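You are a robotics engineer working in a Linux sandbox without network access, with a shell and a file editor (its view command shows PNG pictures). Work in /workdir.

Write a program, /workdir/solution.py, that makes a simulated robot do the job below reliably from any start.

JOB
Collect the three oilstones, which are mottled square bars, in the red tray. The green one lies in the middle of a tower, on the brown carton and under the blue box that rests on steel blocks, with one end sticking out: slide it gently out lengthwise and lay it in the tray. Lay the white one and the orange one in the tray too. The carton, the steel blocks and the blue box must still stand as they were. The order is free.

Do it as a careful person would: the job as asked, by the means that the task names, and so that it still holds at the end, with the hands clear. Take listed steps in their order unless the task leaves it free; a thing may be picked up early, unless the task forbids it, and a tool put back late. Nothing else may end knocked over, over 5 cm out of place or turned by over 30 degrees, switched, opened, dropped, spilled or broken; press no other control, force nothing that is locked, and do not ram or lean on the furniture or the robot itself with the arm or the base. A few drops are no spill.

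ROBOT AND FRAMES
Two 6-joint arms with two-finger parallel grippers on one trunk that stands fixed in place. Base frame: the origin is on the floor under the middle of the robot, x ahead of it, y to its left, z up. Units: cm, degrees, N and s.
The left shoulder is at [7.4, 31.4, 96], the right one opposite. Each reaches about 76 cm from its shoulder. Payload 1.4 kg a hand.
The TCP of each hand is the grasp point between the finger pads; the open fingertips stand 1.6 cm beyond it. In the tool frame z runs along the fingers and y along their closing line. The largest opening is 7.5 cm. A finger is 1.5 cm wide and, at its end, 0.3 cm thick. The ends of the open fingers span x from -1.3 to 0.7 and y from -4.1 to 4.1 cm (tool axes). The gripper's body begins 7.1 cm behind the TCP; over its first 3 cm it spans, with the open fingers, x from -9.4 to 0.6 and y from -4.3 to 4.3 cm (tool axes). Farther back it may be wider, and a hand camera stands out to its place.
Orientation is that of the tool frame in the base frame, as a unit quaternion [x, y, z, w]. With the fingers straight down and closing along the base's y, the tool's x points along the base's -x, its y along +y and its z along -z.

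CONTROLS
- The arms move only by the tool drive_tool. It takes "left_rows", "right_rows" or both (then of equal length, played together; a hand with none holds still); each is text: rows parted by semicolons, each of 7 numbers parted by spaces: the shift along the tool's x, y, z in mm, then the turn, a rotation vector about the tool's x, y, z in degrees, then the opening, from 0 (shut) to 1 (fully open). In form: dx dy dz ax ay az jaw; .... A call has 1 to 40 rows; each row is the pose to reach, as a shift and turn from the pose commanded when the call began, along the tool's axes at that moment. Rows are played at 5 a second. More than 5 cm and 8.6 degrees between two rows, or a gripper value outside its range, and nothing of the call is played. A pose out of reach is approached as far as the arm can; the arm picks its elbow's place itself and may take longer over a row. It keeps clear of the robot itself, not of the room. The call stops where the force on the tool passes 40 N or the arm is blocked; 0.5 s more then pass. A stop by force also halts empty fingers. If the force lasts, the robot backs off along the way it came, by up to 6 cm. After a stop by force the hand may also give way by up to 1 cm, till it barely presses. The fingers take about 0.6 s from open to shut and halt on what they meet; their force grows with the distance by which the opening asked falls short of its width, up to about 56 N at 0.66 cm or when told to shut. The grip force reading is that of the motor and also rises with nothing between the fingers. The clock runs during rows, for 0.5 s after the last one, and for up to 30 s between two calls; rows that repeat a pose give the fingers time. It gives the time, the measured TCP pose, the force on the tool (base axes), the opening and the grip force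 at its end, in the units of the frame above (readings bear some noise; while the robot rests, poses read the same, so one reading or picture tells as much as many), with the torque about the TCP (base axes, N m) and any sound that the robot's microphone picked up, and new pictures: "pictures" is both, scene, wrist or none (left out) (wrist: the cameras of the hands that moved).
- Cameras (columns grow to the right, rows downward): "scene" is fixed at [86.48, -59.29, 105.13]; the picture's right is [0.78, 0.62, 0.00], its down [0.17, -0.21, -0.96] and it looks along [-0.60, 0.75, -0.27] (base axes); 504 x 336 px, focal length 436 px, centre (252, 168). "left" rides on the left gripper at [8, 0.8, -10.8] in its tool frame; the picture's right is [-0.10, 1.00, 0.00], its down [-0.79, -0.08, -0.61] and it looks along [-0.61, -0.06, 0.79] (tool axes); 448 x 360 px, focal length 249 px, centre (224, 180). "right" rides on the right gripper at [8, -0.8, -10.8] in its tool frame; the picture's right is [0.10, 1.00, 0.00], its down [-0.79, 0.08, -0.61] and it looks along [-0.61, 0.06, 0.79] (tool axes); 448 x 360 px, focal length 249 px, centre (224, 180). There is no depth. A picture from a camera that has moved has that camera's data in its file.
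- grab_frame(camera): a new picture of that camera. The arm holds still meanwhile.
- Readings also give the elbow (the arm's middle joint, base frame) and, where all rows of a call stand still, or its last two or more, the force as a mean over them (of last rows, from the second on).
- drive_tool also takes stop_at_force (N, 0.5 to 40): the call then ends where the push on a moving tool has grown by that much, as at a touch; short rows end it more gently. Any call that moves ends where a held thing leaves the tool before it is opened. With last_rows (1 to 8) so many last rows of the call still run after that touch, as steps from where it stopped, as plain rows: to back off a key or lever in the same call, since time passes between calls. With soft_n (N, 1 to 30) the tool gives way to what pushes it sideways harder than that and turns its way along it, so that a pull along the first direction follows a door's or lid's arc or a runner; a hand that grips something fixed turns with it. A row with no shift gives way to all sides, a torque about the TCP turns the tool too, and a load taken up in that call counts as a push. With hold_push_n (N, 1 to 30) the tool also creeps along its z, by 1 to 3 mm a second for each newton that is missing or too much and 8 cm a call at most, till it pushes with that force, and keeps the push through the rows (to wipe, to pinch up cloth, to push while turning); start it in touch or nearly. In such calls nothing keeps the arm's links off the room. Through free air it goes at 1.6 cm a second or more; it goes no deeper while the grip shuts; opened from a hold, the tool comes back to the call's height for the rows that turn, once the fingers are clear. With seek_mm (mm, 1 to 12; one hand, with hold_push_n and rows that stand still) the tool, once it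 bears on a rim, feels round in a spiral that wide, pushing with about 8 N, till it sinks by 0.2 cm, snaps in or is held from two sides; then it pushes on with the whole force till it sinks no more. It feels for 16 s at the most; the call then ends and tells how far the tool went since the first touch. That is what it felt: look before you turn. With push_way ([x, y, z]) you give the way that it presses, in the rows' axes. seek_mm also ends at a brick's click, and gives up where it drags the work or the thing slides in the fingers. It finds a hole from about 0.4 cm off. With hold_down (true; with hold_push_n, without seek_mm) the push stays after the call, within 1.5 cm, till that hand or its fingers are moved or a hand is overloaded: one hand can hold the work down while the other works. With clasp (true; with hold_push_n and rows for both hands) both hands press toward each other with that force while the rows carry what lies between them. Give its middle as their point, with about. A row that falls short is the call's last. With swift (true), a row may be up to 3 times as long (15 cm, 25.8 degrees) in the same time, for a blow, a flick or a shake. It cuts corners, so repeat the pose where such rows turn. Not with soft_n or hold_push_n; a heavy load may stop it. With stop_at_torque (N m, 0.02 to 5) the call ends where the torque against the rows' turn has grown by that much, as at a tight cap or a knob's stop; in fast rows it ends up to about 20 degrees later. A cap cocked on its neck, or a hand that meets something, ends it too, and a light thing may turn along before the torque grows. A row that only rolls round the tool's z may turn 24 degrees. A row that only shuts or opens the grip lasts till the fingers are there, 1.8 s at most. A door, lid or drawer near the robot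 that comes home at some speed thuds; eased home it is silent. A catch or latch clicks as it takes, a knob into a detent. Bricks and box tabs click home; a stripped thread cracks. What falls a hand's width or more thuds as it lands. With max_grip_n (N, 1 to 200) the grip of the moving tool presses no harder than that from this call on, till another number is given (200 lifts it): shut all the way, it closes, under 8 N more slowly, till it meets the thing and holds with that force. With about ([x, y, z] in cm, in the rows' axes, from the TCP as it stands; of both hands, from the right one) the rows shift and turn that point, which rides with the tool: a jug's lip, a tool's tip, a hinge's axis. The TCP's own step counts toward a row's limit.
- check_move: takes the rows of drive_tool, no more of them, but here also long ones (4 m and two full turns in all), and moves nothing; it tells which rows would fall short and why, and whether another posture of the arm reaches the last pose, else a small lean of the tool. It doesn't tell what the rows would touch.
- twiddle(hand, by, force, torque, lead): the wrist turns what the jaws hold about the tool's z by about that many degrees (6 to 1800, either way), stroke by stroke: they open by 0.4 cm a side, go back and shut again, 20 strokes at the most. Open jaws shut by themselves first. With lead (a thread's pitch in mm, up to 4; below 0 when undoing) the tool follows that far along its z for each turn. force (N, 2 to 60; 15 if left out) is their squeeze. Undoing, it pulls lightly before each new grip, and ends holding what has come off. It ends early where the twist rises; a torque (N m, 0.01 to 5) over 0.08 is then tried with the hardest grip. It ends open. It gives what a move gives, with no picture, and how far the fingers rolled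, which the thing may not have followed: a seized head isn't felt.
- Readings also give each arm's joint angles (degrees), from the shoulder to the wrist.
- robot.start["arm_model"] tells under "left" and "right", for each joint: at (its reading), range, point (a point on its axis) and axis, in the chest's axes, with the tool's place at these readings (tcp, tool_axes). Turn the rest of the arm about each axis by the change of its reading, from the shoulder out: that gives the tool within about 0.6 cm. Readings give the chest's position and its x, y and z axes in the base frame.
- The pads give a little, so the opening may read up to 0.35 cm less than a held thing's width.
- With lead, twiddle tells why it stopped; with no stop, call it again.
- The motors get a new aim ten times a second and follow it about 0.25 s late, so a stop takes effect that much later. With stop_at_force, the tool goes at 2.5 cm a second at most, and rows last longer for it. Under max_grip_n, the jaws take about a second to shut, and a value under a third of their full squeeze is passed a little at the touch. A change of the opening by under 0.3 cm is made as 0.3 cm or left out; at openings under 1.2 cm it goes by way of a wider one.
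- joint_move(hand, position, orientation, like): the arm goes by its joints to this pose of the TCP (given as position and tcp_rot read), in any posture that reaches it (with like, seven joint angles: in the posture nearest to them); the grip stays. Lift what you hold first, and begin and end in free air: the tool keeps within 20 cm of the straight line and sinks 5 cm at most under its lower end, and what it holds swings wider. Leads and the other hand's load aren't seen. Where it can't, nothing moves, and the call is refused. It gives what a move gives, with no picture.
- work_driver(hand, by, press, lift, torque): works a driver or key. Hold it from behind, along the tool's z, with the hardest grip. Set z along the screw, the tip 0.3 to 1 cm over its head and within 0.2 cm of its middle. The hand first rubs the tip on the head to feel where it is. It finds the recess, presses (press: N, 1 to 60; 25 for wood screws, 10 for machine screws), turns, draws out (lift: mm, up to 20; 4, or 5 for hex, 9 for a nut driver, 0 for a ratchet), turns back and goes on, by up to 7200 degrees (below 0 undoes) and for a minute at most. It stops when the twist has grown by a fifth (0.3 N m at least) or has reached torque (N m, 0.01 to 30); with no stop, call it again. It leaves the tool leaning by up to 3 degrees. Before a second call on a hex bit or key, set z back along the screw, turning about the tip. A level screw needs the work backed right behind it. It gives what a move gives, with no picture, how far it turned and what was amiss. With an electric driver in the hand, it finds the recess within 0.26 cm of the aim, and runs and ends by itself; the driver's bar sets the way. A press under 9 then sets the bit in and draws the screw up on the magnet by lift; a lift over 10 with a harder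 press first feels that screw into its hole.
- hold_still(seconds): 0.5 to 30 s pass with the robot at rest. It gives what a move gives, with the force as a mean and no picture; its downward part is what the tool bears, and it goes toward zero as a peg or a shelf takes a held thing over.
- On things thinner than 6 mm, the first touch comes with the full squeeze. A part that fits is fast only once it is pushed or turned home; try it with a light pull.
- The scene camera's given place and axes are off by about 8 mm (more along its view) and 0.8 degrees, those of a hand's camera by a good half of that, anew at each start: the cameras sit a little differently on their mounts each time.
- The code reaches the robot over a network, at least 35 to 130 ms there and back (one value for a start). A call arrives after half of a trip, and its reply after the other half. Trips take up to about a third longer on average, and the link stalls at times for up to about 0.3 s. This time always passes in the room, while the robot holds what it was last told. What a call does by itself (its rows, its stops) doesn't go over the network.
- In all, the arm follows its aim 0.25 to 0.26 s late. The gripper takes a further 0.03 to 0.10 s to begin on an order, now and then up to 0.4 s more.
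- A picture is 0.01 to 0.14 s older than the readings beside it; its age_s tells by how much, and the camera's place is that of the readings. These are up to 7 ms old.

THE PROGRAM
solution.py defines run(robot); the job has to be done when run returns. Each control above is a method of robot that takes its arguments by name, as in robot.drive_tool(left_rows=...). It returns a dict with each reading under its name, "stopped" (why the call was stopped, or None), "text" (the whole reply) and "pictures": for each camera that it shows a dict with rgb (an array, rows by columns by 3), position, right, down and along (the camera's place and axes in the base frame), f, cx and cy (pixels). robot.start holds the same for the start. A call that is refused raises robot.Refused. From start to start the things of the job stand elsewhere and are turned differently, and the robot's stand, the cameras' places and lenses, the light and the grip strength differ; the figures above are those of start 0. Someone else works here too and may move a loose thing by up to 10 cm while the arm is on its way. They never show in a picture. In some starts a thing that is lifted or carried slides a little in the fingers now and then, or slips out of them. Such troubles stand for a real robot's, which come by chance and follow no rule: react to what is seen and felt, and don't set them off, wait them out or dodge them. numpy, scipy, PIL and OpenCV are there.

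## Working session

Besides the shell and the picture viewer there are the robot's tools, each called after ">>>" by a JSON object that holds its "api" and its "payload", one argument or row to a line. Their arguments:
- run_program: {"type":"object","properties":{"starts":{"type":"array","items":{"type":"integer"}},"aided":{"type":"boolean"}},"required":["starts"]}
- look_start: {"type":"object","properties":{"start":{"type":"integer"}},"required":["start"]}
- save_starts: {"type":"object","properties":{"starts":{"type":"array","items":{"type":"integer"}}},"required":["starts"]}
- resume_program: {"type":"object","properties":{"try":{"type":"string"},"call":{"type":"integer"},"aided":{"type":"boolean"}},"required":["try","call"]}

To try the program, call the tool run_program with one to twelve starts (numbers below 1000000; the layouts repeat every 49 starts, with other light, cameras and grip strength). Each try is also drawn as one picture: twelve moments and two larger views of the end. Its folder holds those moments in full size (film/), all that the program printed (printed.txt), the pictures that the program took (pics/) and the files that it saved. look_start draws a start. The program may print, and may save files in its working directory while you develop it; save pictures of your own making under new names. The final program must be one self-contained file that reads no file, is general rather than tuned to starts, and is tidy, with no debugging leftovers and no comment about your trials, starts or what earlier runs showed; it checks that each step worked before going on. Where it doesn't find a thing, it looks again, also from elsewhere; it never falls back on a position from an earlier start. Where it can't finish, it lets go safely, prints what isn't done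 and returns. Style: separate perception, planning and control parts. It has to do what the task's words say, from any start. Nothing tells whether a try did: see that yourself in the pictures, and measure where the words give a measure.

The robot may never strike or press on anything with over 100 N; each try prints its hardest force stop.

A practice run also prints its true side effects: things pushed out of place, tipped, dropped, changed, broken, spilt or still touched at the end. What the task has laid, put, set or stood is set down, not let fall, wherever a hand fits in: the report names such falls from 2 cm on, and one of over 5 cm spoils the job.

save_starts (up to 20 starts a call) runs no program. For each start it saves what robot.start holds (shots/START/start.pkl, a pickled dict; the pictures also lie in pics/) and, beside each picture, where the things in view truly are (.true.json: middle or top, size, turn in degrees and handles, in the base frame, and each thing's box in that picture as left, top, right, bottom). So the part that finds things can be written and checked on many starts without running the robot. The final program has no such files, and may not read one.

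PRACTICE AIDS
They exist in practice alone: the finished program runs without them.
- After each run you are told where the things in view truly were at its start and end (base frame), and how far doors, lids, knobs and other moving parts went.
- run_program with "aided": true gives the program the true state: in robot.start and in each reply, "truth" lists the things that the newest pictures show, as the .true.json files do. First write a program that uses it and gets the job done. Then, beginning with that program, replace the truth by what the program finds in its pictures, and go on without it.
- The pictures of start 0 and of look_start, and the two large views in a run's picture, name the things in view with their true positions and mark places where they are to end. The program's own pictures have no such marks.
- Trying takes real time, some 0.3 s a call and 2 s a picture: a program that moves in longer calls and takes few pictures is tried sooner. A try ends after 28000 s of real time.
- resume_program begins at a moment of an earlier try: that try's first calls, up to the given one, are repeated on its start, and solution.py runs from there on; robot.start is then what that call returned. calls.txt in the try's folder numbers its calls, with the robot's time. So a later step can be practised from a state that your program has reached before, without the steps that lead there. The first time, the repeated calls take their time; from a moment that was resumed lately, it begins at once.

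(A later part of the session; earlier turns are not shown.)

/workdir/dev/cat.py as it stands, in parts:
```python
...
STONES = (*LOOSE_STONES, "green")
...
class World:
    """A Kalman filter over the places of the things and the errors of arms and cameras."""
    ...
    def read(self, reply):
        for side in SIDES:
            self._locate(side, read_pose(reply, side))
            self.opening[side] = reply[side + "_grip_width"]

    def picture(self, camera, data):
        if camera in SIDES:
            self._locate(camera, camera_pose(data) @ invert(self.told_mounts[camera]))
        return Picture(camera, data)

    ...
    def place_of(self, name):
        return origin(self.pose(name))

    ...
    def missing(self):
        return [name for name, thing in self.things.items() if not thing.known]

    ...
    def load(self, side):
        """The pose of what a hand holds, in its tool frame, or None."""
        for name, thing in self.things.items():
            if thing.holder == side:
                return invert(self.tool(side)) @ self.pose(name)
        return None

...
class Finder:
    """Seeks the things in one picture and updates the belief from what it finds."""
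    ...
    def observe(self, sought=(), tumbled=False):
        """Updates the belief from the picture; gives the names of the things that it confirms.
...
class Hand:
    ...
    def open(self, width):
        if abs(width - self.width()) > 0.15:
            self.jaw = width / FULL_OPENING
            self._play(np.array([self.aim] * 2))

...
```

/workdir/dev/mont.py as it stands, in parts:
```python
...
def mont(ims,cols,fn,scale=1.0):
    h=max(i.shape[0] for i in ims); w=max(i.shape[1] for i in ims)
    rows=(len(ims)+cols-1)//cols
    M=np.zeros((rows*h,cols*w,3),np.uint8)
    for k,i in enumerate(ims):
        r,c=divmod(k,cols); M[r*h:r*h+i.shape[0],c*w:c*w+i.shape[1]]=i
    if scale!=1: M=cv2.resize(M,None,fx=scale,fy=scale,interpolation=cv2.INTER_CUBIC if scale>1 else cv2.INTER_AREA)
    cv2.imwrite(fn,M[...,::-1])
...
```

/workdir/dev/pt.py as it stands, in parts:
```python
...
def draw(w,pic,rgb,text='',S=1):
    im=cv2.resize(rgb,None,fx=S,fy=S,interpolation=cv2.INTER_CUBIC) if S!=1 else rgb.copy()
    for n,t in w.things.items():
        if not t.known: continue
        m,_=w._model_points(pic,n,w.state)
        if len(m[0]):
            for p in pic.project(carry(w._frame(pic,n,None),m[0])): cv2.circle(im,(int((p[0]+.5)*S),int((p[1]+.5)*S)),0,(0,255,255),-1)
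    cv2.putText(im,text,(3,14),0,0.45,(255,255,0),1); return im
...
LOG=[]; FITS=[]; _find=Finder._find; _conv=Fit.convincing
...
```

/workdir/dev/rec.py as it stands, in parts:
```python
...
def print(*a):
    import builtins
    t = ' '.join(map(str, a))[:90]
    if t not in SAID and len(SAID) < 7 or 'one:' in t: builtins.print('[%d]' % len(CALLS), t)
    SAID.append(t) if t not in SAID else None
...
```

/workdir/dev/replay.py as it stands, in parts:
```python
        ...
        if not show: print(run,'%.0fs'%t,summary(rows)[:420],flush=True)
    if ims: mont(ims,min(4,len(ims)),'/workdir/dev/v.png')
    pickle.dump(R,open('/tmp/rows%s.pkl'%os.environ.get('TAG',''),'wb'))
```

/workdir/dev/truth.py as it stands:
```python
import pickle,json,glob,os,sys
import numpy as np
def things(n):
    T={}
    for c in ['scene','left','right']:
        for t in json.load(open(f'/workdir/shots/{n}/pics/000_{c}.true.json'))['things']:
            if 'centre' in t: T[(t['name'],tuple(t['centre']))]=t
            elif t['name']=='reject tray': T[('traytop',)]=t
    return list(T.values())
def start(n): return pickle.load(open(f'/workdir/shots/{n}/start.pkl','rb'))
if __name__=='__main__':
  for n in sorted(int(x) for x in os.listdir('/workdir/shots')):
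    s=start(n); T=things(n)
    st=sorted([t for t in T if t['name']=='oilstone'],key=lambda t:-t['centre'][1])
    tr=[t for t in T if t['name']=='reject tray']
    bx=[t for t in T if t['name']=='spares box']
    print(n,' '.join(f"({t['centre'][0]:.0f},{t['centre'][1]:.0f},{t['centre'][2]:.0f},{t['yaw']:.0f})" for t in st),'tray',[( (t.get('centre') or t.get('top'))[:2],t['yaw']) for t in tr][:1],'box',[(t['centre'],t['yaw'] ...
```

>>> {"api": "run_program", "payload": {
  "starts": [124,100,101,102,103,104,105,106,107,109,110,112]
}}

```text
start 124: the program ran to its end; ended at 284 s after 145 calls; force stops 0; side effects: none; picture: runs/022_start124/film.png
truly, at the start (base frame, cm): oilstone middle [76.6, 25.9, 82.2], turned -90.0 degrees; reject tray top [70.0, -8.5, 71.5], turned -10.0 degrees; oilstone middle [77.2, 14.2, 72.2], turned -161.0 degrees; oilstone middle [64.2, -34.0, 72.2], turned -86.0 degrees; spares box middle [71.6, 32.0, 88.0], turned -90.0 degrees
truly, at the end (base frame, cm): oilstone middle [67.0, -13.4, 72.7], turned 169.0 degrees; reject tray top [70.0, -8.5, 71.5], turned -10.0 degrees; oilstone middle [68.8, -4.6, 72.7], turned 171.0 degrees; oilstone middle [69.6, -9.8, 72.7], turned -10.0 degrees; spares box middle [71.6, 32.0, 88.0], turned -90.0 degrees
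Done: the three stones lie in the tray.

start 100: the program ran to its end; ended at 248 s after 114 calls; force stops 0; side effects: none; picture: runs/022_start100/film.png
truly, at the start (base frame, cm): oilstone middle [49.1, 25.9, 82.2], turned -90.0 degrees; reject tray top [46.9, -9.0, 71.5], turned -19.0 degrees; oilstone middle [46.8, 10.7, 72.2], turned 132.0 degrees; oilstone middle [49.6, -24.5, 72.2], turned 170.0 degrees; spares box middle [44.1, 32.0, 88.0], turned -90.0 degrees; steel block blank middle [44.1, 32.0, 82.0], turned -90.0 degrees; reject tray middle [46.9, -9.0, 72.2], turned -19.0 degrees; steel block blank middle [53.1, 32.0, 84.0], turned -90.0 degrees; steel block blank middle [53.1, 32.0, 82.0], turned -90.0 degrees; carton middle [48.6, 30.0, 76.0], turned -85.0 degrees
truly, at the end (base frame, cm): oilstone middle [43.8, -13.3, 72.7], turned -19.0 degrees; reject tray top [46.9, -9.0, 71.5], turned -19.0 degrees; oilstone middle [47.2, -9.5, 72.7], turned 160.0 degrees; oilstone middle [47.1, -4.5, 72.7], turned 161.0 degrees; spares box middle [44.1, 32.0, 88.0], turned -90.0 degrees; steel block blank middle [44.1, 32.0, 82.0], turned -90.0 degrees; steel block blank middle [53.1, 32.0, 84.0], turned -90.0 degrees; steel block blank middle [53.1, 32.0, 82.0], turned -90.0 degrees; carton middle [48.6, 30.0, 76.0], turned -85.0 degrees
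Done: the three stones lie in the tray.

start 101: the program ran to its end; ended at 353 s after 135 calls; force stops 0; side effects: none; picture: runs/022_start101/film.png
truly, at the start (base frame, cm): oilstone middle [47.5, 24.9, 82.2], turned -90.0 degrees; reject tray top [44.2, -7.0, 71.5], turned -162.0 degrees; oilstone middle [44.1, 9.2, 72.2], turned 157.0 degrees; oilstone middle [51.6, -23.6, 72.2], turned -37.0 degrees; spares box middle [42.5, 31.0, 88.0], turned -90.0 degrees; reject tray middle [44.2, -7.0, 72.2], turned -162.0 degrees; steel block blank middle [42.5, 31.0, 82.0], turned -90.0 degrees; steel block blank middle [51.5, 31.0, 84.0], turned -90.0 degrees; carton middle [47.0, 29.0, 76.0], turned -85.0 degrees; steel block blank middle [51.5, 31.0, 82.0], turned -90.0 degrees
truly, at the end (base frame, cm): oilstone middle [45.5, -11.0, 72.7], turned -164.0 degrees; reject tray top [44.2, -7.0, 71.5], turned -162.0 degrees; oilstone middle [44.0, -7.2, 72.7], turned -163.0 degrees; oilstone middle [41.8, -3.4, 72.7], turned 19.0 degrees; spares box middle [42.5, 31.0, 88.0], turned -90.0 degrees; steel block blank middle [42.5, 31.0, 82.0], turned -90.0 degrees; steel block blank middle [51.5, 31.0, 84.0], turned -90.0 degrees; steel block blank middle [51.5, 31.0, 82.0], turned -90.0 degrees; carton middle [47.0, 29.0, 76.0], turned -85.0 degrees
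the first loose stone is not where it was
the first loose stone is not where it was
the second loose stone is not to be seen
Done: the three stones lie in the tray.

start 102: the program ran to its end; ended at 898 s after 315 calls; force stops 0; side effects: oilstone on the floor; oilstone was dropped, not set down; oilstone was let fall 71 cm into its place; picture: runs/022_start102/film.png
truly, at the start (base frame, cm): oilstone middle [57.5, 25.2, 82.2], turned -90.0 degrees; reject tray top [56.1, -6.2, 71.5], turned -91.0 degrees; oilstone middle [48.2, 13.1, 72.2], turned 99.0 degrees; oilstone middle [55.9, -36.7, 72.2], turned 42.0 degrees; spares box middle [52.5, 31.3, 88.0], turned -90.0 degrees; reject tray middle [56.1, -6.2, 72.2], turned -91.0 degrees; steel block blank middle [52.5, 31.3, 84.0], turned -90.0 degrees; steel block blank middle [52.5, 31.3, 82.0], turned -90.0 degrees; steel block blank middle [61.5, 31.3, 84.0], turned -90.0 degrees; carton middle [57.0, 29.3, 76.0], turned -85.0 degrees; steel block blank middle [61.5, 31.3, 82.0], turned -90.0 degrees
truly, at the end (base frame, cm): oilstone middle [39.4, -15.4, 1.2], turned 129.0 degrees; reject tray top [56.1, -6.2, 71.5], turned -91.0 degrees; oilstone middle [55.3, 0.1, 72.7], turned 180.0 degrees; oilstone middle [55.9, -5.1, 72.7], turned -1.0 degrees; spares box middle [52.5, 31.3, 88.0], turned -90.0 degrees; steel block blank middle [52.5, 31.3, 84.0], turned -90.0 degrees; steel block blank middle [52.5, 31.3, 82.0], turned -90.0 degrees; steel block blank middle [61.5, 31.3, 84.0], turned -90.0 degrees; carton middle [57.0, 29.3, 76.0], turned -85.0 degrees
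the place for the green stone has changed
the green stone is not to be seen
the green stone offers no grasp
the green stone offers no grasp
the green stone is not where it was
the green stone is not where it was
the green stone is not where it was
the green stone was missed
the green stone is not where it was
the green stone is not to be seen
the green stone was missed
the green stone is not where it was
the green stone is not where it was
the green stone offers no grasp
the green stone offers no grasp
the green stone offers no grasp
the green stone offers no grasp
the green stone offers no grasp
the green stone offers no grasp
the green stone offers no grasp
the green stone offers no grasp
the green stone offers no grasp
the green stone offers no grasp
the green stone offers no grasp
the green stone offers no grasp
the green stone offers no grasp
the green stone is not where it was
the green stone offers no grasp
the green stone offers no grasp
the green stone offers no grasp
the green stone offers no grasp
the green stone offers no grasp
the green stone offers no grasp
the green stone offers no grasp
the green stone offers no grasp
the green stone offers no grasp
the green stone offers no grasp
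the green stone offers no grasp
the green stone offers no grasp
the green stone offers no grasp
the green stone offers no grasp
the green stone offers no grasp
Not done: these stones are yet to be laid: green

start 103: the program ran to its end; ended at 361 s after 180 calls; force stops 0; side effects: none; picture: runs/022_start103/film.png
truly, at the start (base frame, cm): oilstone middle [52.5, 22.7, 82.2], turned -90.0 degrees; reject tray top [57.4, -7.0, 71.5], turned 30.0 degrees; oilstone middle [55.8, 11.2, 72.2], turned -177.0 degrees; oilstone middle [46.6, -27.9, 72.2], turned -120.0 degrees; spares box middle [47.5, 28.8, 88.0], turned -90.0 degrees; reject tray middle [57.4, -7.0, 72.2], turned 30.0 degrees; steel block blank middle [47.5, 28.8, 84.0], turned -90.0 degrees; steel block blank middle [47.5, 28.8, 82.0], turned -90.0 degrees; steel block blank middle [56.5, 28.8, 84.0], turned -90.0 degrees; carton middle [52.0, 26.8, 76.0], turned -85.0 degrees
truly, at the end (base frame, cm): oilstone middle [58.5, -10.8, 72.7], turned -150.0 degrees; reject tray top [57.4, -7.0, 71.5], turned 30.0 degrees; oilstone middle [57.1, -7.3, 72.7], turned -149.0 degrees; oilstone middle [54.7, -4.1, 72.7], turned -150.0 degrees; spares box middle [47.4, 28.9, 88.0], turned -90.0 degrees; steel block blank middle [47.4, 28.9, 84.0], turned -90.0 degrees; steel block blank middle [47.5, 28.9, 82.0], turned -90.0 degrees; steel block blank middle [56.5, 28.9, 84.0], turned -90.0 degrees; steel block blank middle [56.5, 28.9, 82.0], turned -90.0 degrees; carton middle [52.0, 26.8, 76.0], turned -85.0 degrees
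the right hand was stopped: stopped in row 6 (right hand): the held thing left the tool; the commanded pose is now the measured one
Done: the three stones lie in the tray.

start 104: the program ran to its end; ended at 295 s after 141 calls; force stops 0; side effects: none; picture: runs/022_start104/film.png
truly, at the start (base frame, cm): oilstone middle [57.5, 34.7, 82.2], turned -90.0 degrees; reject tray top [51.9, -0.3, 71.5], turned -4.0 degrees; oilstone middle [48.6, 24.2, 72.2], turned 166.0 degrees; oilstone middle [58.3, -12.3, 72.2], turned -7.0 degrees; spares box middle [52.5, 40.8, 88.0], turned -90.0 degrees; steel block blank middle [52.5, 40.8, 82.0], turned -90.0 degrees; reject tray middle [51.9, -0.3, 72.2], turned -4.0 degrees; steel block blank middle [61.5, 40.8, 84.0], turned -90.0 degrees; carton middle [57.0, 38.8, 76.0], turned -85.0 degrees; steel block blank middle [61.5, 40.8, 82.0], turned -90.0 degrees
truly, at the end (base frame, cm): oilstone middle [50.0, -4.7, 72.7], turned -4.0 degrees; reject tray top [51.9, -0.3, 71.5], turned -4.0 degrees; oilstone middle [50.9, -0.6, 72.7], turned 175.0 degrees; oilstone middle [51.0, 3.8, 72.7], turned -3.0 degrees; spares box middle [52.5, 40.8, 88.0], turned -90.0 degrees; steel block blank middle [52.5, 40.8, 82.0], turned -90.0 degrees; carton middle [57.0, 38.8, 76.0], turned -85.0 degrees; steel block blank middle [61.5, 40.8, 84.0], turned -90.0 degrees; steel block blank middle [61.5, 40.8, 82.0], turned -90.0 degrees
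Done: the three stones lie in the tray.

start 105: the program ran to its end; ended at 999 s after 551 calls; force stops 0; side effects: none; picture: runs/022_start105/film.png
truly, at the start (base frame, cm): oilstone middle [62.8, 25.9, 82.2], turned -90.0 degrees; reject tray top [68.1, -4.9, 71.5], turned -16.0 degrees; oilstone middle [47.0, 19.7, 72.2], turned -72.0 degrees; oilstone middle [60.7, -25.1, 72.2], turned -145.0 degrees; spares box middle [57.8, 32.0, 88.0], turned -90.0 degrees; steel block blank middle [57.8, 32.0, 82.0], turned -90.0 degrees; reject tray middle [68.1, -4.9, 72.2], turned -16.0 degrees
truly, at the end (base frame, cm): oilstone middle [48.7, 11.2, 72.2], turned 62.0 degrees; reject tray top [68.1, -4.9, 71.5], turned -16.0 degrees; oilstone middle [69.2, -1.4, 72.7], turned -17.0 degrees; oilstone middle [67.3, -5.9, 72.7], turned 163.0 degrees; spares box middle [57.8, 32.0, 88.0], turned -90.0 degrees; steel block blank middle [57.8, 32.0, 82.0], turned -90.0 degrees
the first loose stone is not where it was
the first loose stone is not where it was
the green stone is out of reach
Not done: these stones are yet to be laid: green

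start 106: the program ran to its end; ended at 279 s after 152 calls; force stops 0; side effects: none; picture: runs/022_start106/film.png
truly, at the start (base frame, cm): oilstone middle [67.6, 20.9, 82.2], turned -90.0 degrees; reject tray top [66.5, -13.4, 71.5], turned -81.0 degrees; oilstone middle [46.9, -0.5, 72.2], turned -39.0 degrees; oilstone middle [66.6, -31.8, 72.2], turned 139.0 degrees; spares box middle [62.6, 27.0, 88.0], turned -90.0 degrees; reject tray middle [66.5, -13.4, 72.2], turned -81.0 degrees; steel block blank middle [62.6, 27.0, 82.0], turned -90.0 degrees
truly, at the end (base frame, cm): oilstone middle [65.9, -8.5, 72.7], turned -170.0 degrees; reject tray top [66.5, -13.4, 71.5], turned -81.0 degrees; oilstone middle [67.2, -13.3, 72.7], turned 9.0 degrees; oilstone middle [67.6, -18.3, 72.7], turned -170.0 degrees; spares box middle [62.6, 27.0, 88.0], turned -90.0 degrees
the second loose stone is not where it was
the second loose stone is not where it was
Done: the three stones lie in the tray.

start 107: the program ran to its end; ended at 416 s after 235 calls; force stops 0; side effects: none; picture: runs/022_start107/film.png
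truly, at the start (base frame, cm): oilstone middle [61.7, 20.9, 82.2], turned -90.0 degrees; reject tray top [67.5, -13.0, 71.5], turned 34.0 degrees; oilstone middle [49.3, 13.1, 72.2], turned -86.0 degrees; oilstone middle [50.1, -34.8, 72.2], turned -122.0 degrees; spares box middle [56.7, 27.0, 88.0], turned -90.0 degrees; steel block blank middle [56.7, 27.0, 82.0], turned -90.0 degrees; steel block blank middle [65.7, 27.0, 84.0], turned -90.0 degrees; steel block blank middle [65.7, 27.0, 82.0], turned -90.0 degrees; carton middle [61.2, 25.0, 76.0], turned -85.0 degrees; reject tray middle [67.5, -13.0, 72.2], turned 34.0 degrees
truly, at the end (base frame, cm): oilstone middle [68.2, -17.6, 72.7], turned -147.0 degrees; reject tray top [67.5, -13.0, 71.5], turned 34.0 degrees; oilstone middle [63.6, -10.9, 72.7], turned -146.0 degrees; oilstone middle [67.0, -13.4, 72.7], turned -145.0 degrees; spares box middle [56.7, 27.0, 88.0], turned -90.0 degrees; steel block blank middle [56.7, 27.0, 82.0], turned -90.0 degrees
the first loose stone did not get to its place
the first loose stone did not get to its place
the first loose stone did not get to its place
the first loose stone did not get to its place
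the right hand was stopped: stopped in row 5 (right hand): the held thing left the tool; the commanded pose is now the measured one
Done: the three stones lie in the tray.

start 109: the program did not end by itself; ended at 63 s after 16 calls; force stops 0; side effects: none; picture: runs/022_start109/film.png
truly, at the start (base frame, cm): oilstone middle [42.4, 30.9, 82.2], turned -90.0 degrees; reject tray top [46.7, 5.9, 71.5], turned 53.0 degrees; oilstone middle [37.2, 21.4, 72.2], turned -178.0 degrees; oilstone middle [41.4, -28.4, 72.2], turned -138.0 degrees; spares box middle [37.4, 37.0, 88.0], turned -90.0 degrees; steel block blank middle [37.4, 37.0, 84.0], turned -90.0 degrees; steel block blank middle [46.4, 37.0, 84.0], turned -90.0 degrees; steel block blank middle [37.4, 37.0, 82.0], turned -90.0 degrees; steel block blank middle [46.4, 37.0, 82.0], turned -90.0 degrees; carton middle [41.9, 35.0, 76.0], turned -85.0 degrees; reject tray middle [46.7, 5.9, 72.2], turned 53.0 degrees
truly, at the end (base frame, cm): oilstone middle [42.4, 30.9, 82.2], turned -90.0 degrees; reject tray top [46.7, 5.9, 71.5], turned 53.0 degrees; oilstone middle [37.2, 21.4, 72.2], turned -178.0 degrees; oilstone middle [41.4, -28.4, 72.2], turned -138.0 degrees; spares box middle [37.4, 37.0, 88.0], turned -90.0 degrees; steel block blank middle [37.4, 37.0, 84.0], turned -90.0 degrees; steel block blank middle [37.4, 37.0, 82.0], turned -90.0 degrees; steel block blank middle [46.4, 37.0, 84.0], turned -90.0 degrees; steel block blank middle [46.4, 37.0, 82.0], turned -90.0 degrees; carton middle [41.9, 35.0, 76.0], turned -85.0 degrees; reject tray middle [46.7, 5.9, 72.2], turned 53.0 degrees

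start 110: the program ran to its end; ended at 238 s after 113 calls; force stops 0; side effects: none; picture: runs/022_start110/film.png
truly, at the start (base frame, cm): oilstone middle [57.5, 12.8, 82.2], turned -90.0 degrees; reject tray top [49.7, -21.1, 71.5], turned -72.0 degrees; oilstone middle [54.0, -3.2, 72.2], turned -21.0 degrees; oilstone middle [53.3, -39.1, 72.2], turned 147.0 degrees; spares box middle [52.5, 18.9, 88.0], turned -90.0 degrees; reject tray middle [49.7, -21.1, 72.2], turned -72.0 degrees; steel block blank middle [52.5, 18.9, 82.0], turned -90.0 degrees; steel block blank middle [61.5, 18.9, 84.0], turned -90.0 degrees; steel block blank middle [61.5, 18.9, 82.0], turned -90.0 degrees; carton middle [57.0, 16.9, 76.0], turned -85.0 degrees
truly, at the end (base frame, cm): oilstone middle [45.5, -21.4, 72.7], turned 109.0 degrees; reject tray top [49.7, -21.1, 71.5], turned -72.0 degrees; oilstone middle [49.5, -21.4, 72.7], turned -72.0 degrees; oilstone middle [53.3, -18.8, 72.7], turned 109.0 degrees; spares box middle [52.5, 18.9, 88.0], turned -90.0 degrees; steel block blank middle [52.5, 18.9, 82.0], turned -90.0 degrees; reject tray middle [49.7, -21.1, 72.2], turned -72.0 degrees
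Done: the three stones lie in the tray.

start 112: the program ran to its end; ended at 289 s after 148 calls; force stops 0; side effects: none; picture: runs/022_start112/film.png
truly, at the start (base frame, cm): oilstone middle [64.4, 25.9, 82.2], turned -90.0 degrees; reject tray top [49.2, -7.6, 71.5], turned -4.0 degrees; oilstone middle [56.2, 12.0, 72.2], turned -101.0 degrees; oilstone middle [66.4, -25.4, 72.2], turned -102.0 degrees; spares box middle [59.4, 32.0, 88.0], turned -90.0 degrees; reject tray middle [49.2, -7.6, 72.2], turned -4.0 degrees; steel block blank middle [59.4, 32.0, 82.0], turned -90.0 degrees
truly, at the end (base frame, cm): oilstone middle [46.9, -11.6, 72.7], turned 177.0 degrees; reject tray top [49.2, -7.6, 71.5], turned -4.0 degrees; oilstone middle [49.4, -7.8, 72.7], turned 176.0 degrees; oilstone middle [48.3, -3.6, 72.7], turned 177.0 degrees; spares box middle [59.4, 32.0, 88.0], turned -90.0 degrees; steel block blank middle [59.4, 32.0, 82.0], turned -90.0 degrees
the second loose stone is not where it was
the second loose stone is not where it was
Done: the three stones lie in the tray.
```

```bash
cd /workdir; ls runs/022_start109 runs/022_start109/pics | head -40; cat runs/022_start109/printed.txt | tail -30; cut -c1-200 runs/022_start109/calls.txt
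```

```text
runs/022_start109:
calls.txt
film
film.png
pics
printed.txt
solution.py

runs/022_start109/pics:
000_left.json
000_left.png
000_right.json
000_right.png
000_scene.json
000_scene.png
001_scene.json
001_scene.png
007_left.json
007_left.png
010_left.json
010_left.png
013_left.json
013_left.png
018_right.json
018_right.png
021_right.json
021_right.png
024_right.json
024_right.png
1 0.1 s grab_frame
2 5.1 s drive_tool
3 9.1 s drive_tool
4 15.5 s drive_tool
5 15.7 s grab_frame
6 22.8 s drive_tool
7 22.8 s grab_frame
8 32.1 s drive_tool
9 32.2 s grab_frame
10 41.2 s drive_tool
11 46.6 s drive_tool
12 46.6 s grab_frame
13 53.4 s drive_tool
14 53.4 s grab_frame
15 62.8 s drive_tool
16 62.9 s grab_frame
```

View /workdir/runs/022_start102/film.png

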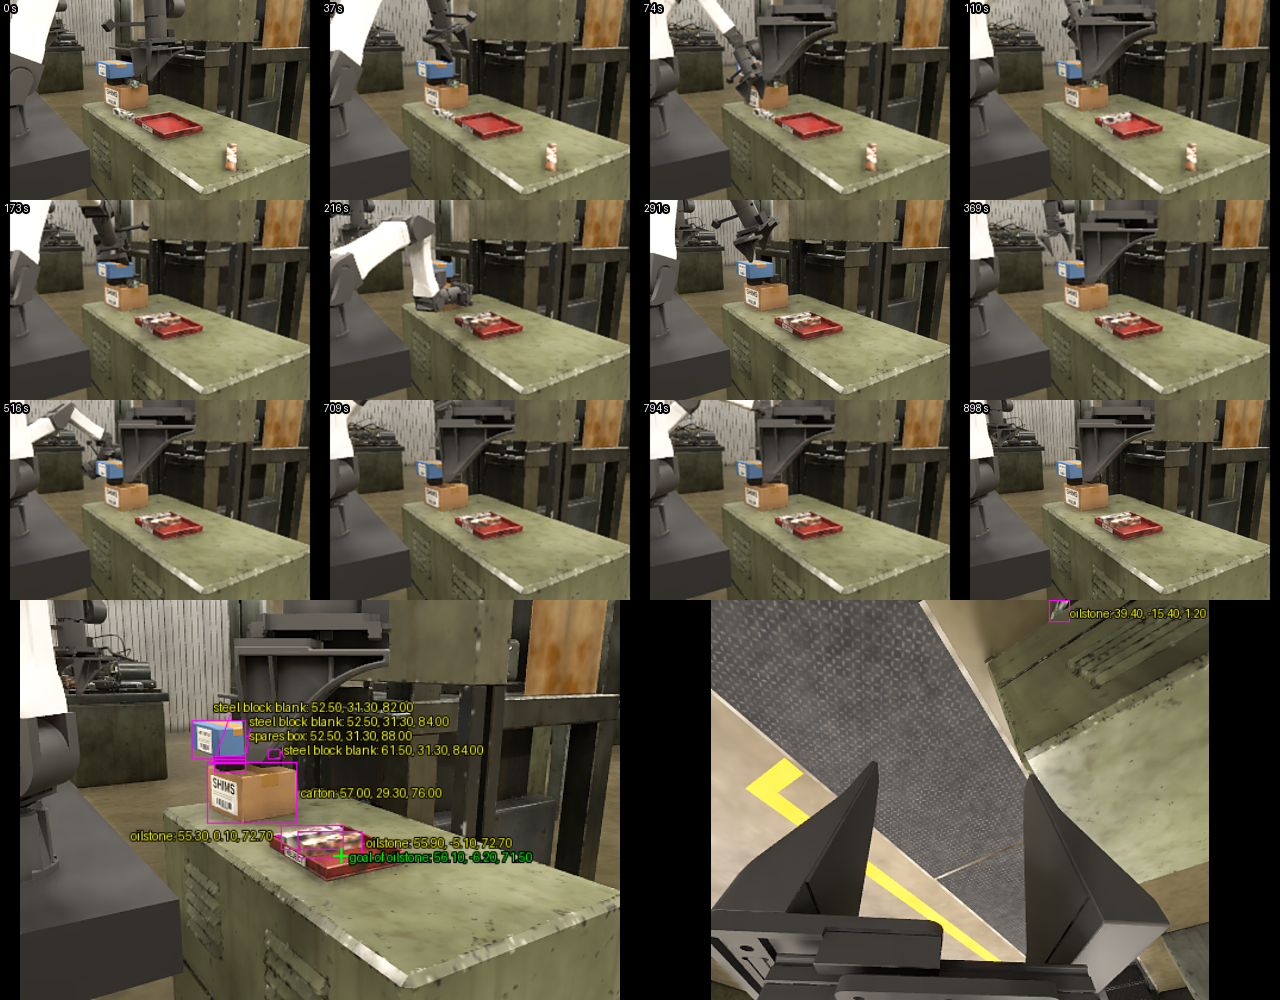

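>>> {"api": "save_starts", "payload": {
  "starts": [109,102,105]
}}

```text
shots/109: start.pkl, pics/000_scene.true.json, pics/000_right.true.json, pics/000_left.true.json
shots/102: start.pkl, pics/000_scene.true.json, pics/000_right.true.json, pics/000_left.true.json
shots/105: start.pkl, pics/000_scene.true.json, pics/000_right.true.json, pics/000_left.true.json
```

```bash
cd /workdir && cat runs/022_start109/pics/024_right.json | head -c 900; echo; free -m; cat /sys/fs/cgroup/memory.max /sys/fs/cgroup/memory.events /sys/fs/cgroup/memory.peak 2>/dev/null; ls -la --time-style=full-iso runs/022_start109 runs/022_start110 runs/022_start107 | cut -c24-; cat dev/pt.py; cat dev/rec.py
```

```text
{"position": [40.36, -29.72, 106.29], "right": [-0.9089, -0.2902, -0.2993], "down": [-0.4164, 0.6657, 0.6193], "along": [0.0196, 0.6875, -0.726], "f": 249.4, "cx": 224.0, "cy": 180.0, "age_s": 0.096}
               total        used        free      shared  buff/cache   available
Mem:            3984         323        3706          13         157        3661
Swap:              0           0           0


ent    4096 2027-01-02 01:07:12.884264699 +0000 .
ent    4096 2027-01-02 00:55:14.684238449 +0000 ..
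ent    5253 1970-01-01 00:00:00.000000000 +0000 calls.txt
ent    4096 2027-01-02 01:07:12.800264696 +0000 film
ent 1479890 1970-01-01 00:00:00.000000000 +0000 film.png
ent    4096 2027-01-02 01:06:46.950152981 +0000 pics
ent     360 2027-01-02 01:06:52.460263952 +0000 printed.txt
ent   98345 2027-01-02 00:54:49.841390244 +0000 solution.py



ent    4096 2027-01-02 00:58:51.628246378 +0000 .
ent    4096 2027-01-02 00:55:14.684238449 +0000 ..
ent     324 1970-01-01 00:00:00.000000000 +0000 calls.txt
ent    4096 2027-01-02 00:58:51.564246376 +0000 film
ent 1309488 1970-01-01 00:00:00.000000000 +0000 film.png
ent    4096 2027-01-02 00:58:03.037519369 +0000 pics
ent       0 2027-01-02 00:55:14.068238427 +0000 printed.txt
ent   98345 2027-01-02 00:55:13.567287430 +0000 solution.py



ent    4096 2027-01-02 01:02:57.768255375 +0000 .
ent    4096 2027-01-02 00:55:14.684238449 +0000 ..
ent    2451 1970-01-01 00:00:00.000000000 +0000 calls.txt
ent    4096 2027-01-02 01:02:57.728255373 +0000 film
ent 1454803 1970-01-01 00:00:00.000000000 +0000 film.png
ent    4096 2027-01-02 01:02:38.681721679 +0000 pics
ent      40 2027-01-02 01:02:48.716255044 +0000 printed.txt
ent   98345 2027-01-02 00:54:52.457904668 +0000 solution.py
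import sys,time,pickle; sys.path.insert(0,'/workdir/dev')
import glob
exec(compile(''.join(open(f).read() for f in sorted(glob.glob('/workdir/src/*.py'))),'/workdir/dev/cat.py','exec')); open('/workdir/dev/cat.py','w').write(''.join(open(f).read() for f in sorted(glob.glob('/workdir/src/*.py'))))
from truth import things as truth_things,start
from mont import mont
np.set_printoptions(precision=2,suppress=True,linewidth=190)
def draw(w,pic,rgb,text='',S=1):
    im=cv2.resize(rgb,None,fx=S,fy=S,interpolation=cv2.INTER_CUBIC) if S!=1 else rgb.copy()
    for n,t in w.things.items():
        if not t.known: continue
        m,_=w._model_points(pic,n,w.state)
        if len(m[0]):
            for p in pic.project(carry(w._frame(pic,n,None),m[0])): cv2.circle(im,(int((p[0]+.5)*S),int((p[1]+.5)*S)),0,(0,255,255),-1)
    cv2.putText(im,text,(3,14),0,0.45,(255,255,0),1); return im
def terr(w,name,T):
    P=w.pose(name); k={'stone':'oilstone','tray':'reject tray','box':'spares box','carton':'carton'}[w.things[name].kind]
    c=[(np.array(t.get('centre') or np.add(t['top'],[0,0,.7])),t['yaw']) for t in T if t['name']==k]
    if not c: return np.zeros(4)
    c,y=min(c,key=lambda a:np.linalg.norm(a[0]-origin(P)))
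    return np.r_[origin(P)-c,(heading(P)-y+90)%180-90]

World.observe = lambda w, pic, *a, **k: Finder(w, pic).observe(*a, **k)
World._frame = lambda w, pic, *a: Matcher(w, pic).frame(*a)
World._model_points = lambda w, pic, *a: Matcher(w, pic).edges(*a)
merit = Fit.merit; Planner.cost = 0
LOG=[]; FITS=[]; _find=Finder._find; _conv=Fit.convincing
def convincing(fit,thing):
    FITS.append(fit); return _conv(fit,thing)
Fit.convincing=convincing
def find(s,names,*a):
    w=s.world; FITS.clear(); r=_find(s,names,*a); f=r or max(FITS,key=lambda f:merit(f,w.things[names[0]]),default=None)
    if f: LOG.append('%s%s%s %.2f/%.2f/%.1f/%.0f'%('' if r else '!',names[0][0],'++' if f.penalty > .2 else '+' if f.penalty else '',f.match,f.contrast,f.seen,f.surprise))
    return r
Finder._find=find


# ---- dev recorder
import pickle, time, traceback
LOG = []; NOTES = []; CALLS = []; SNAPS = []
np.set_printoptions(precision=2, suppress=True, linewidth=170)
def note(*a): NOTES.append('%d: ' % len(CALLS) + ' '.join(str(x) for x in a))
merit = Fit.merit; _find = Finder._find; _conv = Fit.convincing; FITS = []; EVENTS = []
def convincing(fit, thing):
    FITS.append(fit); return _conv(fit, thing)
Fit.convincing = convincing
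def find(s, names, *a):
    w = s.world; FITS.clear(); r = _find(s, names, *a); f = r or max(FITS, key=lambda f:merit(f,w.things[names[0]]), default=None)
    if f: LOG.append('%s%s%s %.2f/%.2f/%.1f/%.0f' % ('' if r else '!', names[0][0], '++' if f.penalty > .2 else '+' if f.penalty else '', f.match, f.contrast, f.seen, f.surprise))
    return r
Finder._find = find
def event(name, make):
    f = getattr(World, name)
    def g(w, *a):
        EVENTS.append((name, *make(w, *a))); return f(w, *a)
    setattr(World, name, g)
event('read', lambda w, r: ({k: v for k, v in r.items() if k != 'pictures'},))
event('grip', lambda w, n, side, pose: (n, side, invert(w.pose(n)) @ pose))
event('release', lambda w, n: (n,)); event('forget', lambda w, n: (n,)); event('loosen', lambda w, n: (n,))
def terr(w, name, T):
    P = w.pose(name); k = {'stone': 'oilstone', 'tray': 'reject tray', 'box': 'spares box', 'carton': 'carton'}[w.things[name].kind]
    c = [(np.array(t.get('centre') or np.add(t['top'], [0, 0, .7])), t['yaw']) for t in T or [] if t['name'] == k]
    if not c: return None
    c, y = min(c, key=lambda a: np.linalg.norm(a[0] - origin(P)))
    return np.r_[origin(P) - c, (heading(P) - y + 90) % 180 - 90]
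_obs = Finder.observe
def observe(s, sought=(), *a, **k):
    w, pic = s.world, s.picture
    LOG.clear(); t0 = time.time(); ref = lambda: w.camera('scene') if pic.camera == 'scene' else w.tool(pic.camera)
    before = {n: invert(ref()) @ w.pose(n) for n in w.things}; snap = pickle.dumps(w.__dict__ | {'things': {n: t.__dict__ for n, t in w.things.items()}, 'arms': None})
    f = _obs(s, sought, *a, **k); out = []
    for n in ('box', 'tray', *STONES):
        if n in f:
            d = span(gap(before[n], invert(ref()) @ w.pose(n))); e = terr(w, n, CALLS[-1][2].get('truth'))
            out.append('%s%s d%.1f/%.1f' % (n[0], '*' if w.things[n].holder else '', *d) + ('' if e is None else ' e(%.1f %.1f %.1f %.0f)' % tuple(e)))
    EVENTS.append(('look', len(SNAPS)))
    SNAPS.append((len(CALLS), snap, pic.camera, list(sought), a, k))
    note('LOOK#%d' % (len(SNAPS) - 1), pic.camera[0], '%.0fs' % (time.time() - t0), '; '.join(out), '|', ' '.join(LOG)); return f
Finder.observe = observe
def desc(p):
    g = p.grasp; tilt = np.degrees(np.arcsin(-g[2, 0])); s = origin(g)[0] * np.sign(g[0, 0]); r = Rotation.from_matrix(p.offset[:3, :3]).as_euler('ZYX', degrees=True); r[0] = (r[0] + 90) % 180 - 90
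    return '%s s%.1f t%.0f%s%s%s' % (p.side[0].upper(), s, tilt, ' r%.0f' % r[2] if abs(r[2]) > 1 else '', ' g%.0f' % r[0] if abs(r[0]) > 1 else '', ' o%.0f' % p.opening if p.opening < 7 else '')
def wrap(cls, name, show):
    f = getattr(cls, name)
    def g(self, *a, **k):
        r = f(self, *a, **k); note(show(self, r, *a)); return r
    setattr(cls, name, g)
wrap(Planner, 'pick', lambda s, r, n, *a: 'PICK %s %s cost %.1f' % (n, r and desc(r), getattr(s, 'cost', 0)))
wrap(Planner, 'places', lambda s, r, n, *a: 'PLACES %s %s cost %.1f' % (n, r and (r[0].in_tray, gap(np.eye(4), r[0].pose)), getattr(s, 'cost', 0)))
wrap(Hand, 'settle', lambda s, r, g, *a: 'settle %s' % gap(g, s.world.tool(s.side)))
wrap(Hand, 'shut', lambda s, r: 'SHUT %.2f' % s.world.opening[s.side])
_init = Setback.__init__
Setback.__init__ = lambda s, *a: (_init(s, *a), note('SETBACK', *a))[0]
SAID = []
def print(*a):
    import builtins
    t = ' '.join(map(str, a))[:90]
    if t not in SAID and len(SAID) < 7 or 'one:' in t: builtins.print('[%d]' % len(CALLS), t)
    SAID.append(t) if t not in SAID else None
class Recorder:
    def __init__(s, robot): s.robot, s.start, s.Refused = robot, robot.start, robot.Refused
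    def __getattr__(s, name):
        def call(**k):
            r = getattr(s.robot, name)(**k); CALLS.append((name, k, r)); return r
        return call
_run = run
def run(robot):
    try: _run(Recorder(robot))
    finally:
        open('notes.txt', 'w').write('\n'.join(NOTES) + '\n'); pickle.dump((robot.start, CALLS, SNAPS, EVENTS), open('log.pkl', 'wb'))
```

```bash
cd /workdir; cat dev/mont.py; grep grab runs/022_start102/calls.txt | awk '$2>180 && $2<300' | tr '\n' ';'; echo; python3 - <<'EOF'
import glob,json
g=[l.split() for l in open('/workdir/runs/022_start102/calls.txt') if 'grab' in l]
fs=sorted(glob.glob('/workdir/runs/022_start102/pics/*.json'))[3:]
print(len(g),len(fs))
for a,f in zip(g,fs):
    if 170<float(a[1])<300: d=json.load(open(f)); print(a[:2],f[-14:],d['position'],d['along'])
EOF
```

```text
import sys,pickle,numpy as np,cv2
def mont(ims,cols,fn,scale=1.0):
    h=max(i.shape[0] for i in ims); w=max(i.shape[1] for i in ims)
    rows=(len(ims)+cols-1)//cols
    M=np.zeros((rows*h,cols*w,3),np.uint8)
    for k,i in enumerate(ims):
        r,c=divmod(k,cols); M[r*h:r*h+i.shape[0],c*w:c*w+i.shape[1]]=i
    if scale!=1: M=cv2.resize(M,None,fx=scale,fy=scale,interpolation=cv2.INTER_CUBIC if scale>1 else cv2.INTER_AREA)
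    cv2.imwrite(fn,M[...,::-1])
if __name__=='__main__':
    cam=sys.argv[1]; a,b=int(sys.argv[2]),int(sys.argv[3])
    ims=[]
    for n in range(a,b):
        s=pickle.load(open(f'shots/{n}/start.pkl','rb'))
        im=s['pictures'][cam]['rgb'].copy()
        cv2.putText(im,str(n),(5,20),0,0.7,(255,255,0),2)
        ims.append(im)
    mont(ims,4,sys.argv[4])
def scatter(series,xl,yl,title='',size=(480,330)):
    W,H=size; im=np.full((H,W,3),255,np.uint8); f=lambda x,y:(int((x-xl[0])/(xl[1]-xl[0])*W),int(H-(y-yl[0])/(yl[1]-yl[0])*H))
    for y in np.arange(np.ceil(yl[0]),yl[1]): cv2.line(im,f(xl[0],y),f(xl[1],y),(200,200,200) if y else (0,0,0),1)
    cv2.line(im,f(0,yl[0]),f(0,yl[1]),(0,0,0),1); cv2.rectangle(im,(0,0),(W-1,H-1),(0,0,0),1)
    for xs,ys,c in series:
        for x,y in zip(xs,ys): cv2.circle(im,f(x,y),1,c,-1)
    cv2.putText(im,title,(3,14),0,0.5,(0,0,0),1); return im
78 185.4 s grab_frame;80 187.6 s grab_frame;83 190.5 s grab_frame;92 199.2 s grab_frame;105 216.4 s grab_frame;107 223.1 s grab_frame;108 224.7 s grab_frame;110 227.5 s grab_frame;116 235.3 s grab_frame;119 240.7 s grab_frame;121 246.8 s grab_frame;123 257.3 s grab_frame;125 263.2 s grab_frame;127 271.5 s grab_frame;129 278.9 s grab_frame;131 288.4 s grab_frame;132 290.7 s grab_frame;134 294.0 s grab_frame;
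115 115
['75', '172.8'] 096_right.json [51.9, 1.19, 104.9] [-0.1891, 0.6981, -0.6905]
['78', '185.4'] 100_right.json [39.02, 24.16, 80.65] [0.897, -0.4318, 0.0946]
['80', '187.6'] 102_right.json [42.95, 24.85, 80.92] [0.891, -0.4457, 0.0869]
['83', '190.5'] 105_right.json [45.98, 25.18, 80.73] [0.8899, -0.4479, 0.0873]
['92', '199.2'] 115_right.json [46.06, 25.12, 81.07] [0.8905, -0.4449, 0.0955]
['105', '216.4'] 130_right.json [45.13, 13.31, 80.51] [0.8923, -0.4431, 0.087]
['107', '223.1'] 132_right.json [44.8, -25.43, 90.83] [0.1689, -0.3485, -0.922]
['108', '224.7'] 133_right.json [44.8, -25.46, 90.84] [0.1689, -0.3487, -0.9219]
['110', '227.5'] 135_right.json [37.17, -16.58, 90.87] [0.3247, -0.229, -0.9176]
['116', '235.3'] 142_right.json [37.0, -16.34, 91.0] [0.3239, -0.2118, -0.9221]
['119', '240.7'] 145_right.json [30.67, -35.42, 105.49] [0.6632, 0.153, -0.7326]
['121', '246.8'] 148_right.json [30.66, -19.31, 104.65] [0.6348, -0.2517, -0.7304]
['123', '257.3'] 151_right.json [42.52, -37.71, 108.98] [-0.1247, 0.5822, -0.8034]
['125', '263.2'] 153_right.json [44.94, -43.51, 102.77] [-0.0299, 0.7838, -0.6202]
['127', '271.5'] 156_right.json [18.93, -25.94, 100.83] [0.8599, 0.1208, -0.4961]
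['129', '278.9'] 158_right.json [33.49, -51.05, 102.43] [0.3369, 0.8374, -0.4305]
['131', '288.4'] 161_right.json [30.6, 5.25, 104.97] [0.6744, -0.4733, -0.5667]
['132', '290.7'] 162_scene.json [3.93, -81.83, 103.95] [0.5205, 0.8205, -0.2363]
['134', '294.0'] 164_right.json [23.71, -4.01, 99.47] [0.9306, -0.1205, -0.3457]
```

```bash
cd /workdir && cat > dev/pics.py <<'EOF'
# pics.py RUN n n .. : montage of the program's own pictures -> dev/v.png
import sys,glob,cv2; sys.path.insert(0,'/workdir/dev')
from mont import mont
ims=[]
for n in sys.argv[2:]:
    f=glob.glob('/workdir/runs/%s/pics/%03d_*.png'%(sys.argv[1],int(n)))[0]; im=cv2.imread(f)[...,::-1].copy(); cv2.putText(im,f.split('/')[-1][:-4],(4,16),0,.5,(255,255,0),1); ims.append(im)
mont(ims,min(4,len(ims)),'/workdir/dev/v.png',0.8)
EOF
python3 dev/pics.py 022_start102 115 130 132 135 142 145 148 151
```

```text
(no output)
```

View /workdir/dev/v.png

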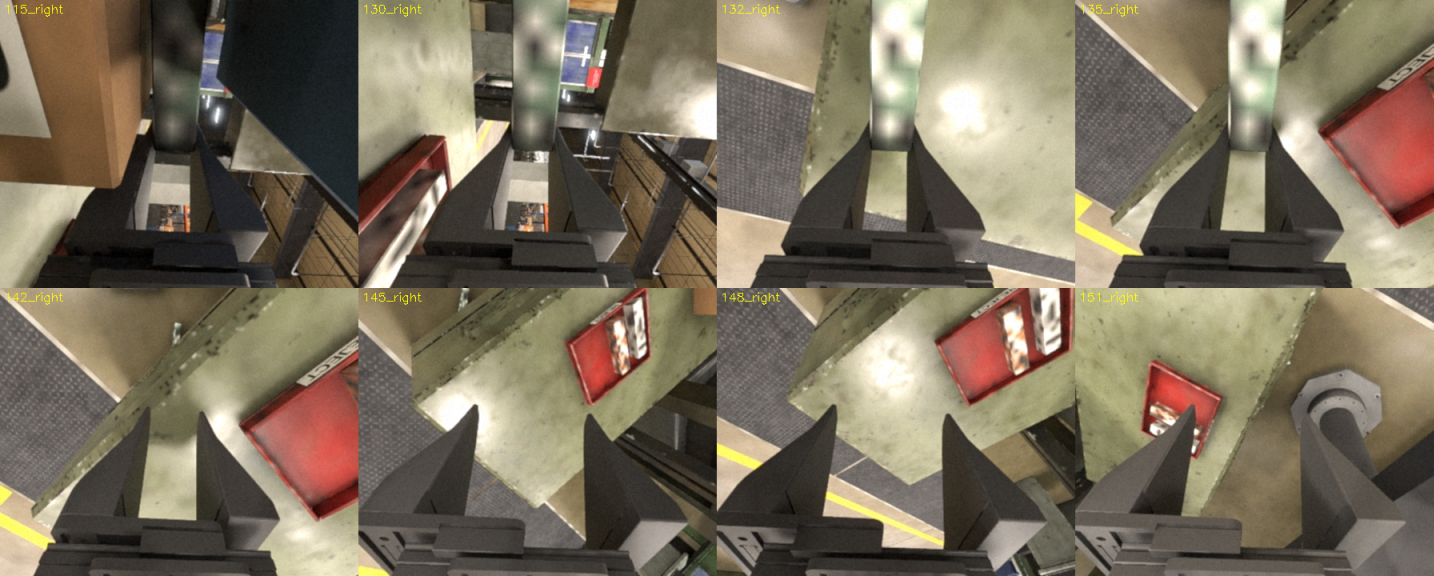

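```bash
cd /workdir && cat > dev/t_survey.py <<'EOF'
# t_survey.py RUN [n] : replays the first n pictures of a final-build run -> dev/v.png
exec(open('/workdir/dev/pt.py').read())
import json
from PIL import Image
run=sys.argv[1]; n=int(run.split('start')[1]); st=pickle.load(open('/workdir/shots/%d/start.pkl'%n,'rb')); w=World(st); ims=[]
for k,f in enumerate(sorted(glob.glob('/workdir/runs/%s/pics/*.json'%run))[3:3+int(sys.argv[2])]):
    d=json.load(open(f)); d['rgb']=np.array(Image.open(f[:-4]+'png').convert('RGB')); cam=f[:-5].split('_')[-1]; LOG.clear(); pic=w.picture(cam,d)
    r=Finder(w,pic).observe(['carton','tray']+([] if cam=='scene' else w.missing()))
    print(f[-14:-5],' '.join(LOG),{k[0]:np.round(v).tolist() for k,v in w.footholds.items()},w.bench_traced,[np.round(w.place_of(s)).tolist() for s in STONES[:2]]); ims.append(draw(w,pic,d['rgb'],f[-14:-5]))
mont(ims,4,'/workdir/dev/v.png',.8)
EOF
OMP_NUM_THREADS=1 OPENBLAS_NUM_THREADS=1 python3 dev/t_survey.py 022_start102 8
```

```text
001_scene c+ 0.65/0.32/0.9/1 t+ 0.66/0.63/1.0/2 {'c': [57.0, 31.0], 't': [56.0, -5.0]} 52.64820923384075 [[58.0, 2.0, 72.0], [58.0, 2.0, 72.0]]
/006_left c 0.75/0.19/0.5/4 t 0.84/0.72/0.4/1 f+ 0.80/0.75/1.0/0 !s+ 0.45/0.01/1.0/0 {'c': [57.0, 31.0], 't': [56.0, -5.0], 'f': [50.0, 14.0]} 52.64820923384075 [[50.0, 14.0, 72.0], [58.0, 2.0, 72.0]]
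/009_left c 0.62/0.32/0.8/5 !t 0.00/0.00/0.0/0 !s+ 0.72/0.00/0.6/0 {'c': [57.0, 31.0], 't': [56.0, -5.0], 'f': [50.0, 14.0]} 52.64820923384075 [[50.0, 13.0, 72.0], [58.0, 2.0, 72.0]]
/012_left !c 0.27/0.00/0.1/0 t 0.64/0.82/1.0/4 f 0.87/0.74/1.0/0 !s+ 0.53/0.00/0.0/0 {'c': [57.0, 31.0], 't': [56.0, -5.0], 'f': [50.0, 14.0]} 52.64820923384075 [[50.0, 13.0, 72.0], [58.0, 2.0, 72.0]]
017_right c 0.49/0.20/0.4/2 t+ 0.62/0.80/0.4/1 f 0.54/0.67/1.0/1 !s+ 0.37/0.26/0.4/0 {'c': [57.0, 31.0], 't': [56.0, -5.0], 'f': [50.0, 14.0]} 52.64820923384075 [[50.0, 13.0, 72.0], [58.0, 2.0, 72.0]]
020_right c 0.34/0.00/0.3/1 t 0.57/0.89/0.9/9 f 0.61/0.62/1.0/1 !s+ 0.70/0.15/0.7/0 {'c': [57.0, 31.0], 't': [56.0, -5.0], 'f': [50.0, 14.0]} 52.64820923384075 [[50.0, 13.0, 72.0], [58.0, 2.0, 72.0]]
023_right !c 0.00/0.00/0.0/0 t+ 0.54/0.83/0.5/0 s+ 0.56/0.50/0.9/0 {'c': [57.0, 31.0], 't': [56.0, -5.0], 'f': [50.0, 14.0], 's': [58.0, -37.0]} 44.063591105608765 [[50.0, 13.0, 72.0], [58.0, -37.0, 72.0]]
/028_left c 0.83/0.00/0.2/7 t+ 0.78/0.60/0.7/7 f 0.73/0.61/1.0/5 s 0.64/0.35/0.9/0 {'c': [57.0, 31.0], 't': [56.0, -5.0], 'f': [50.0, 14.0], 's': [58.0, -37.0]} 44.063591105608765 [[50.0, 13.0, 72.0], [59.0, -37.0, 72.0]]
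```

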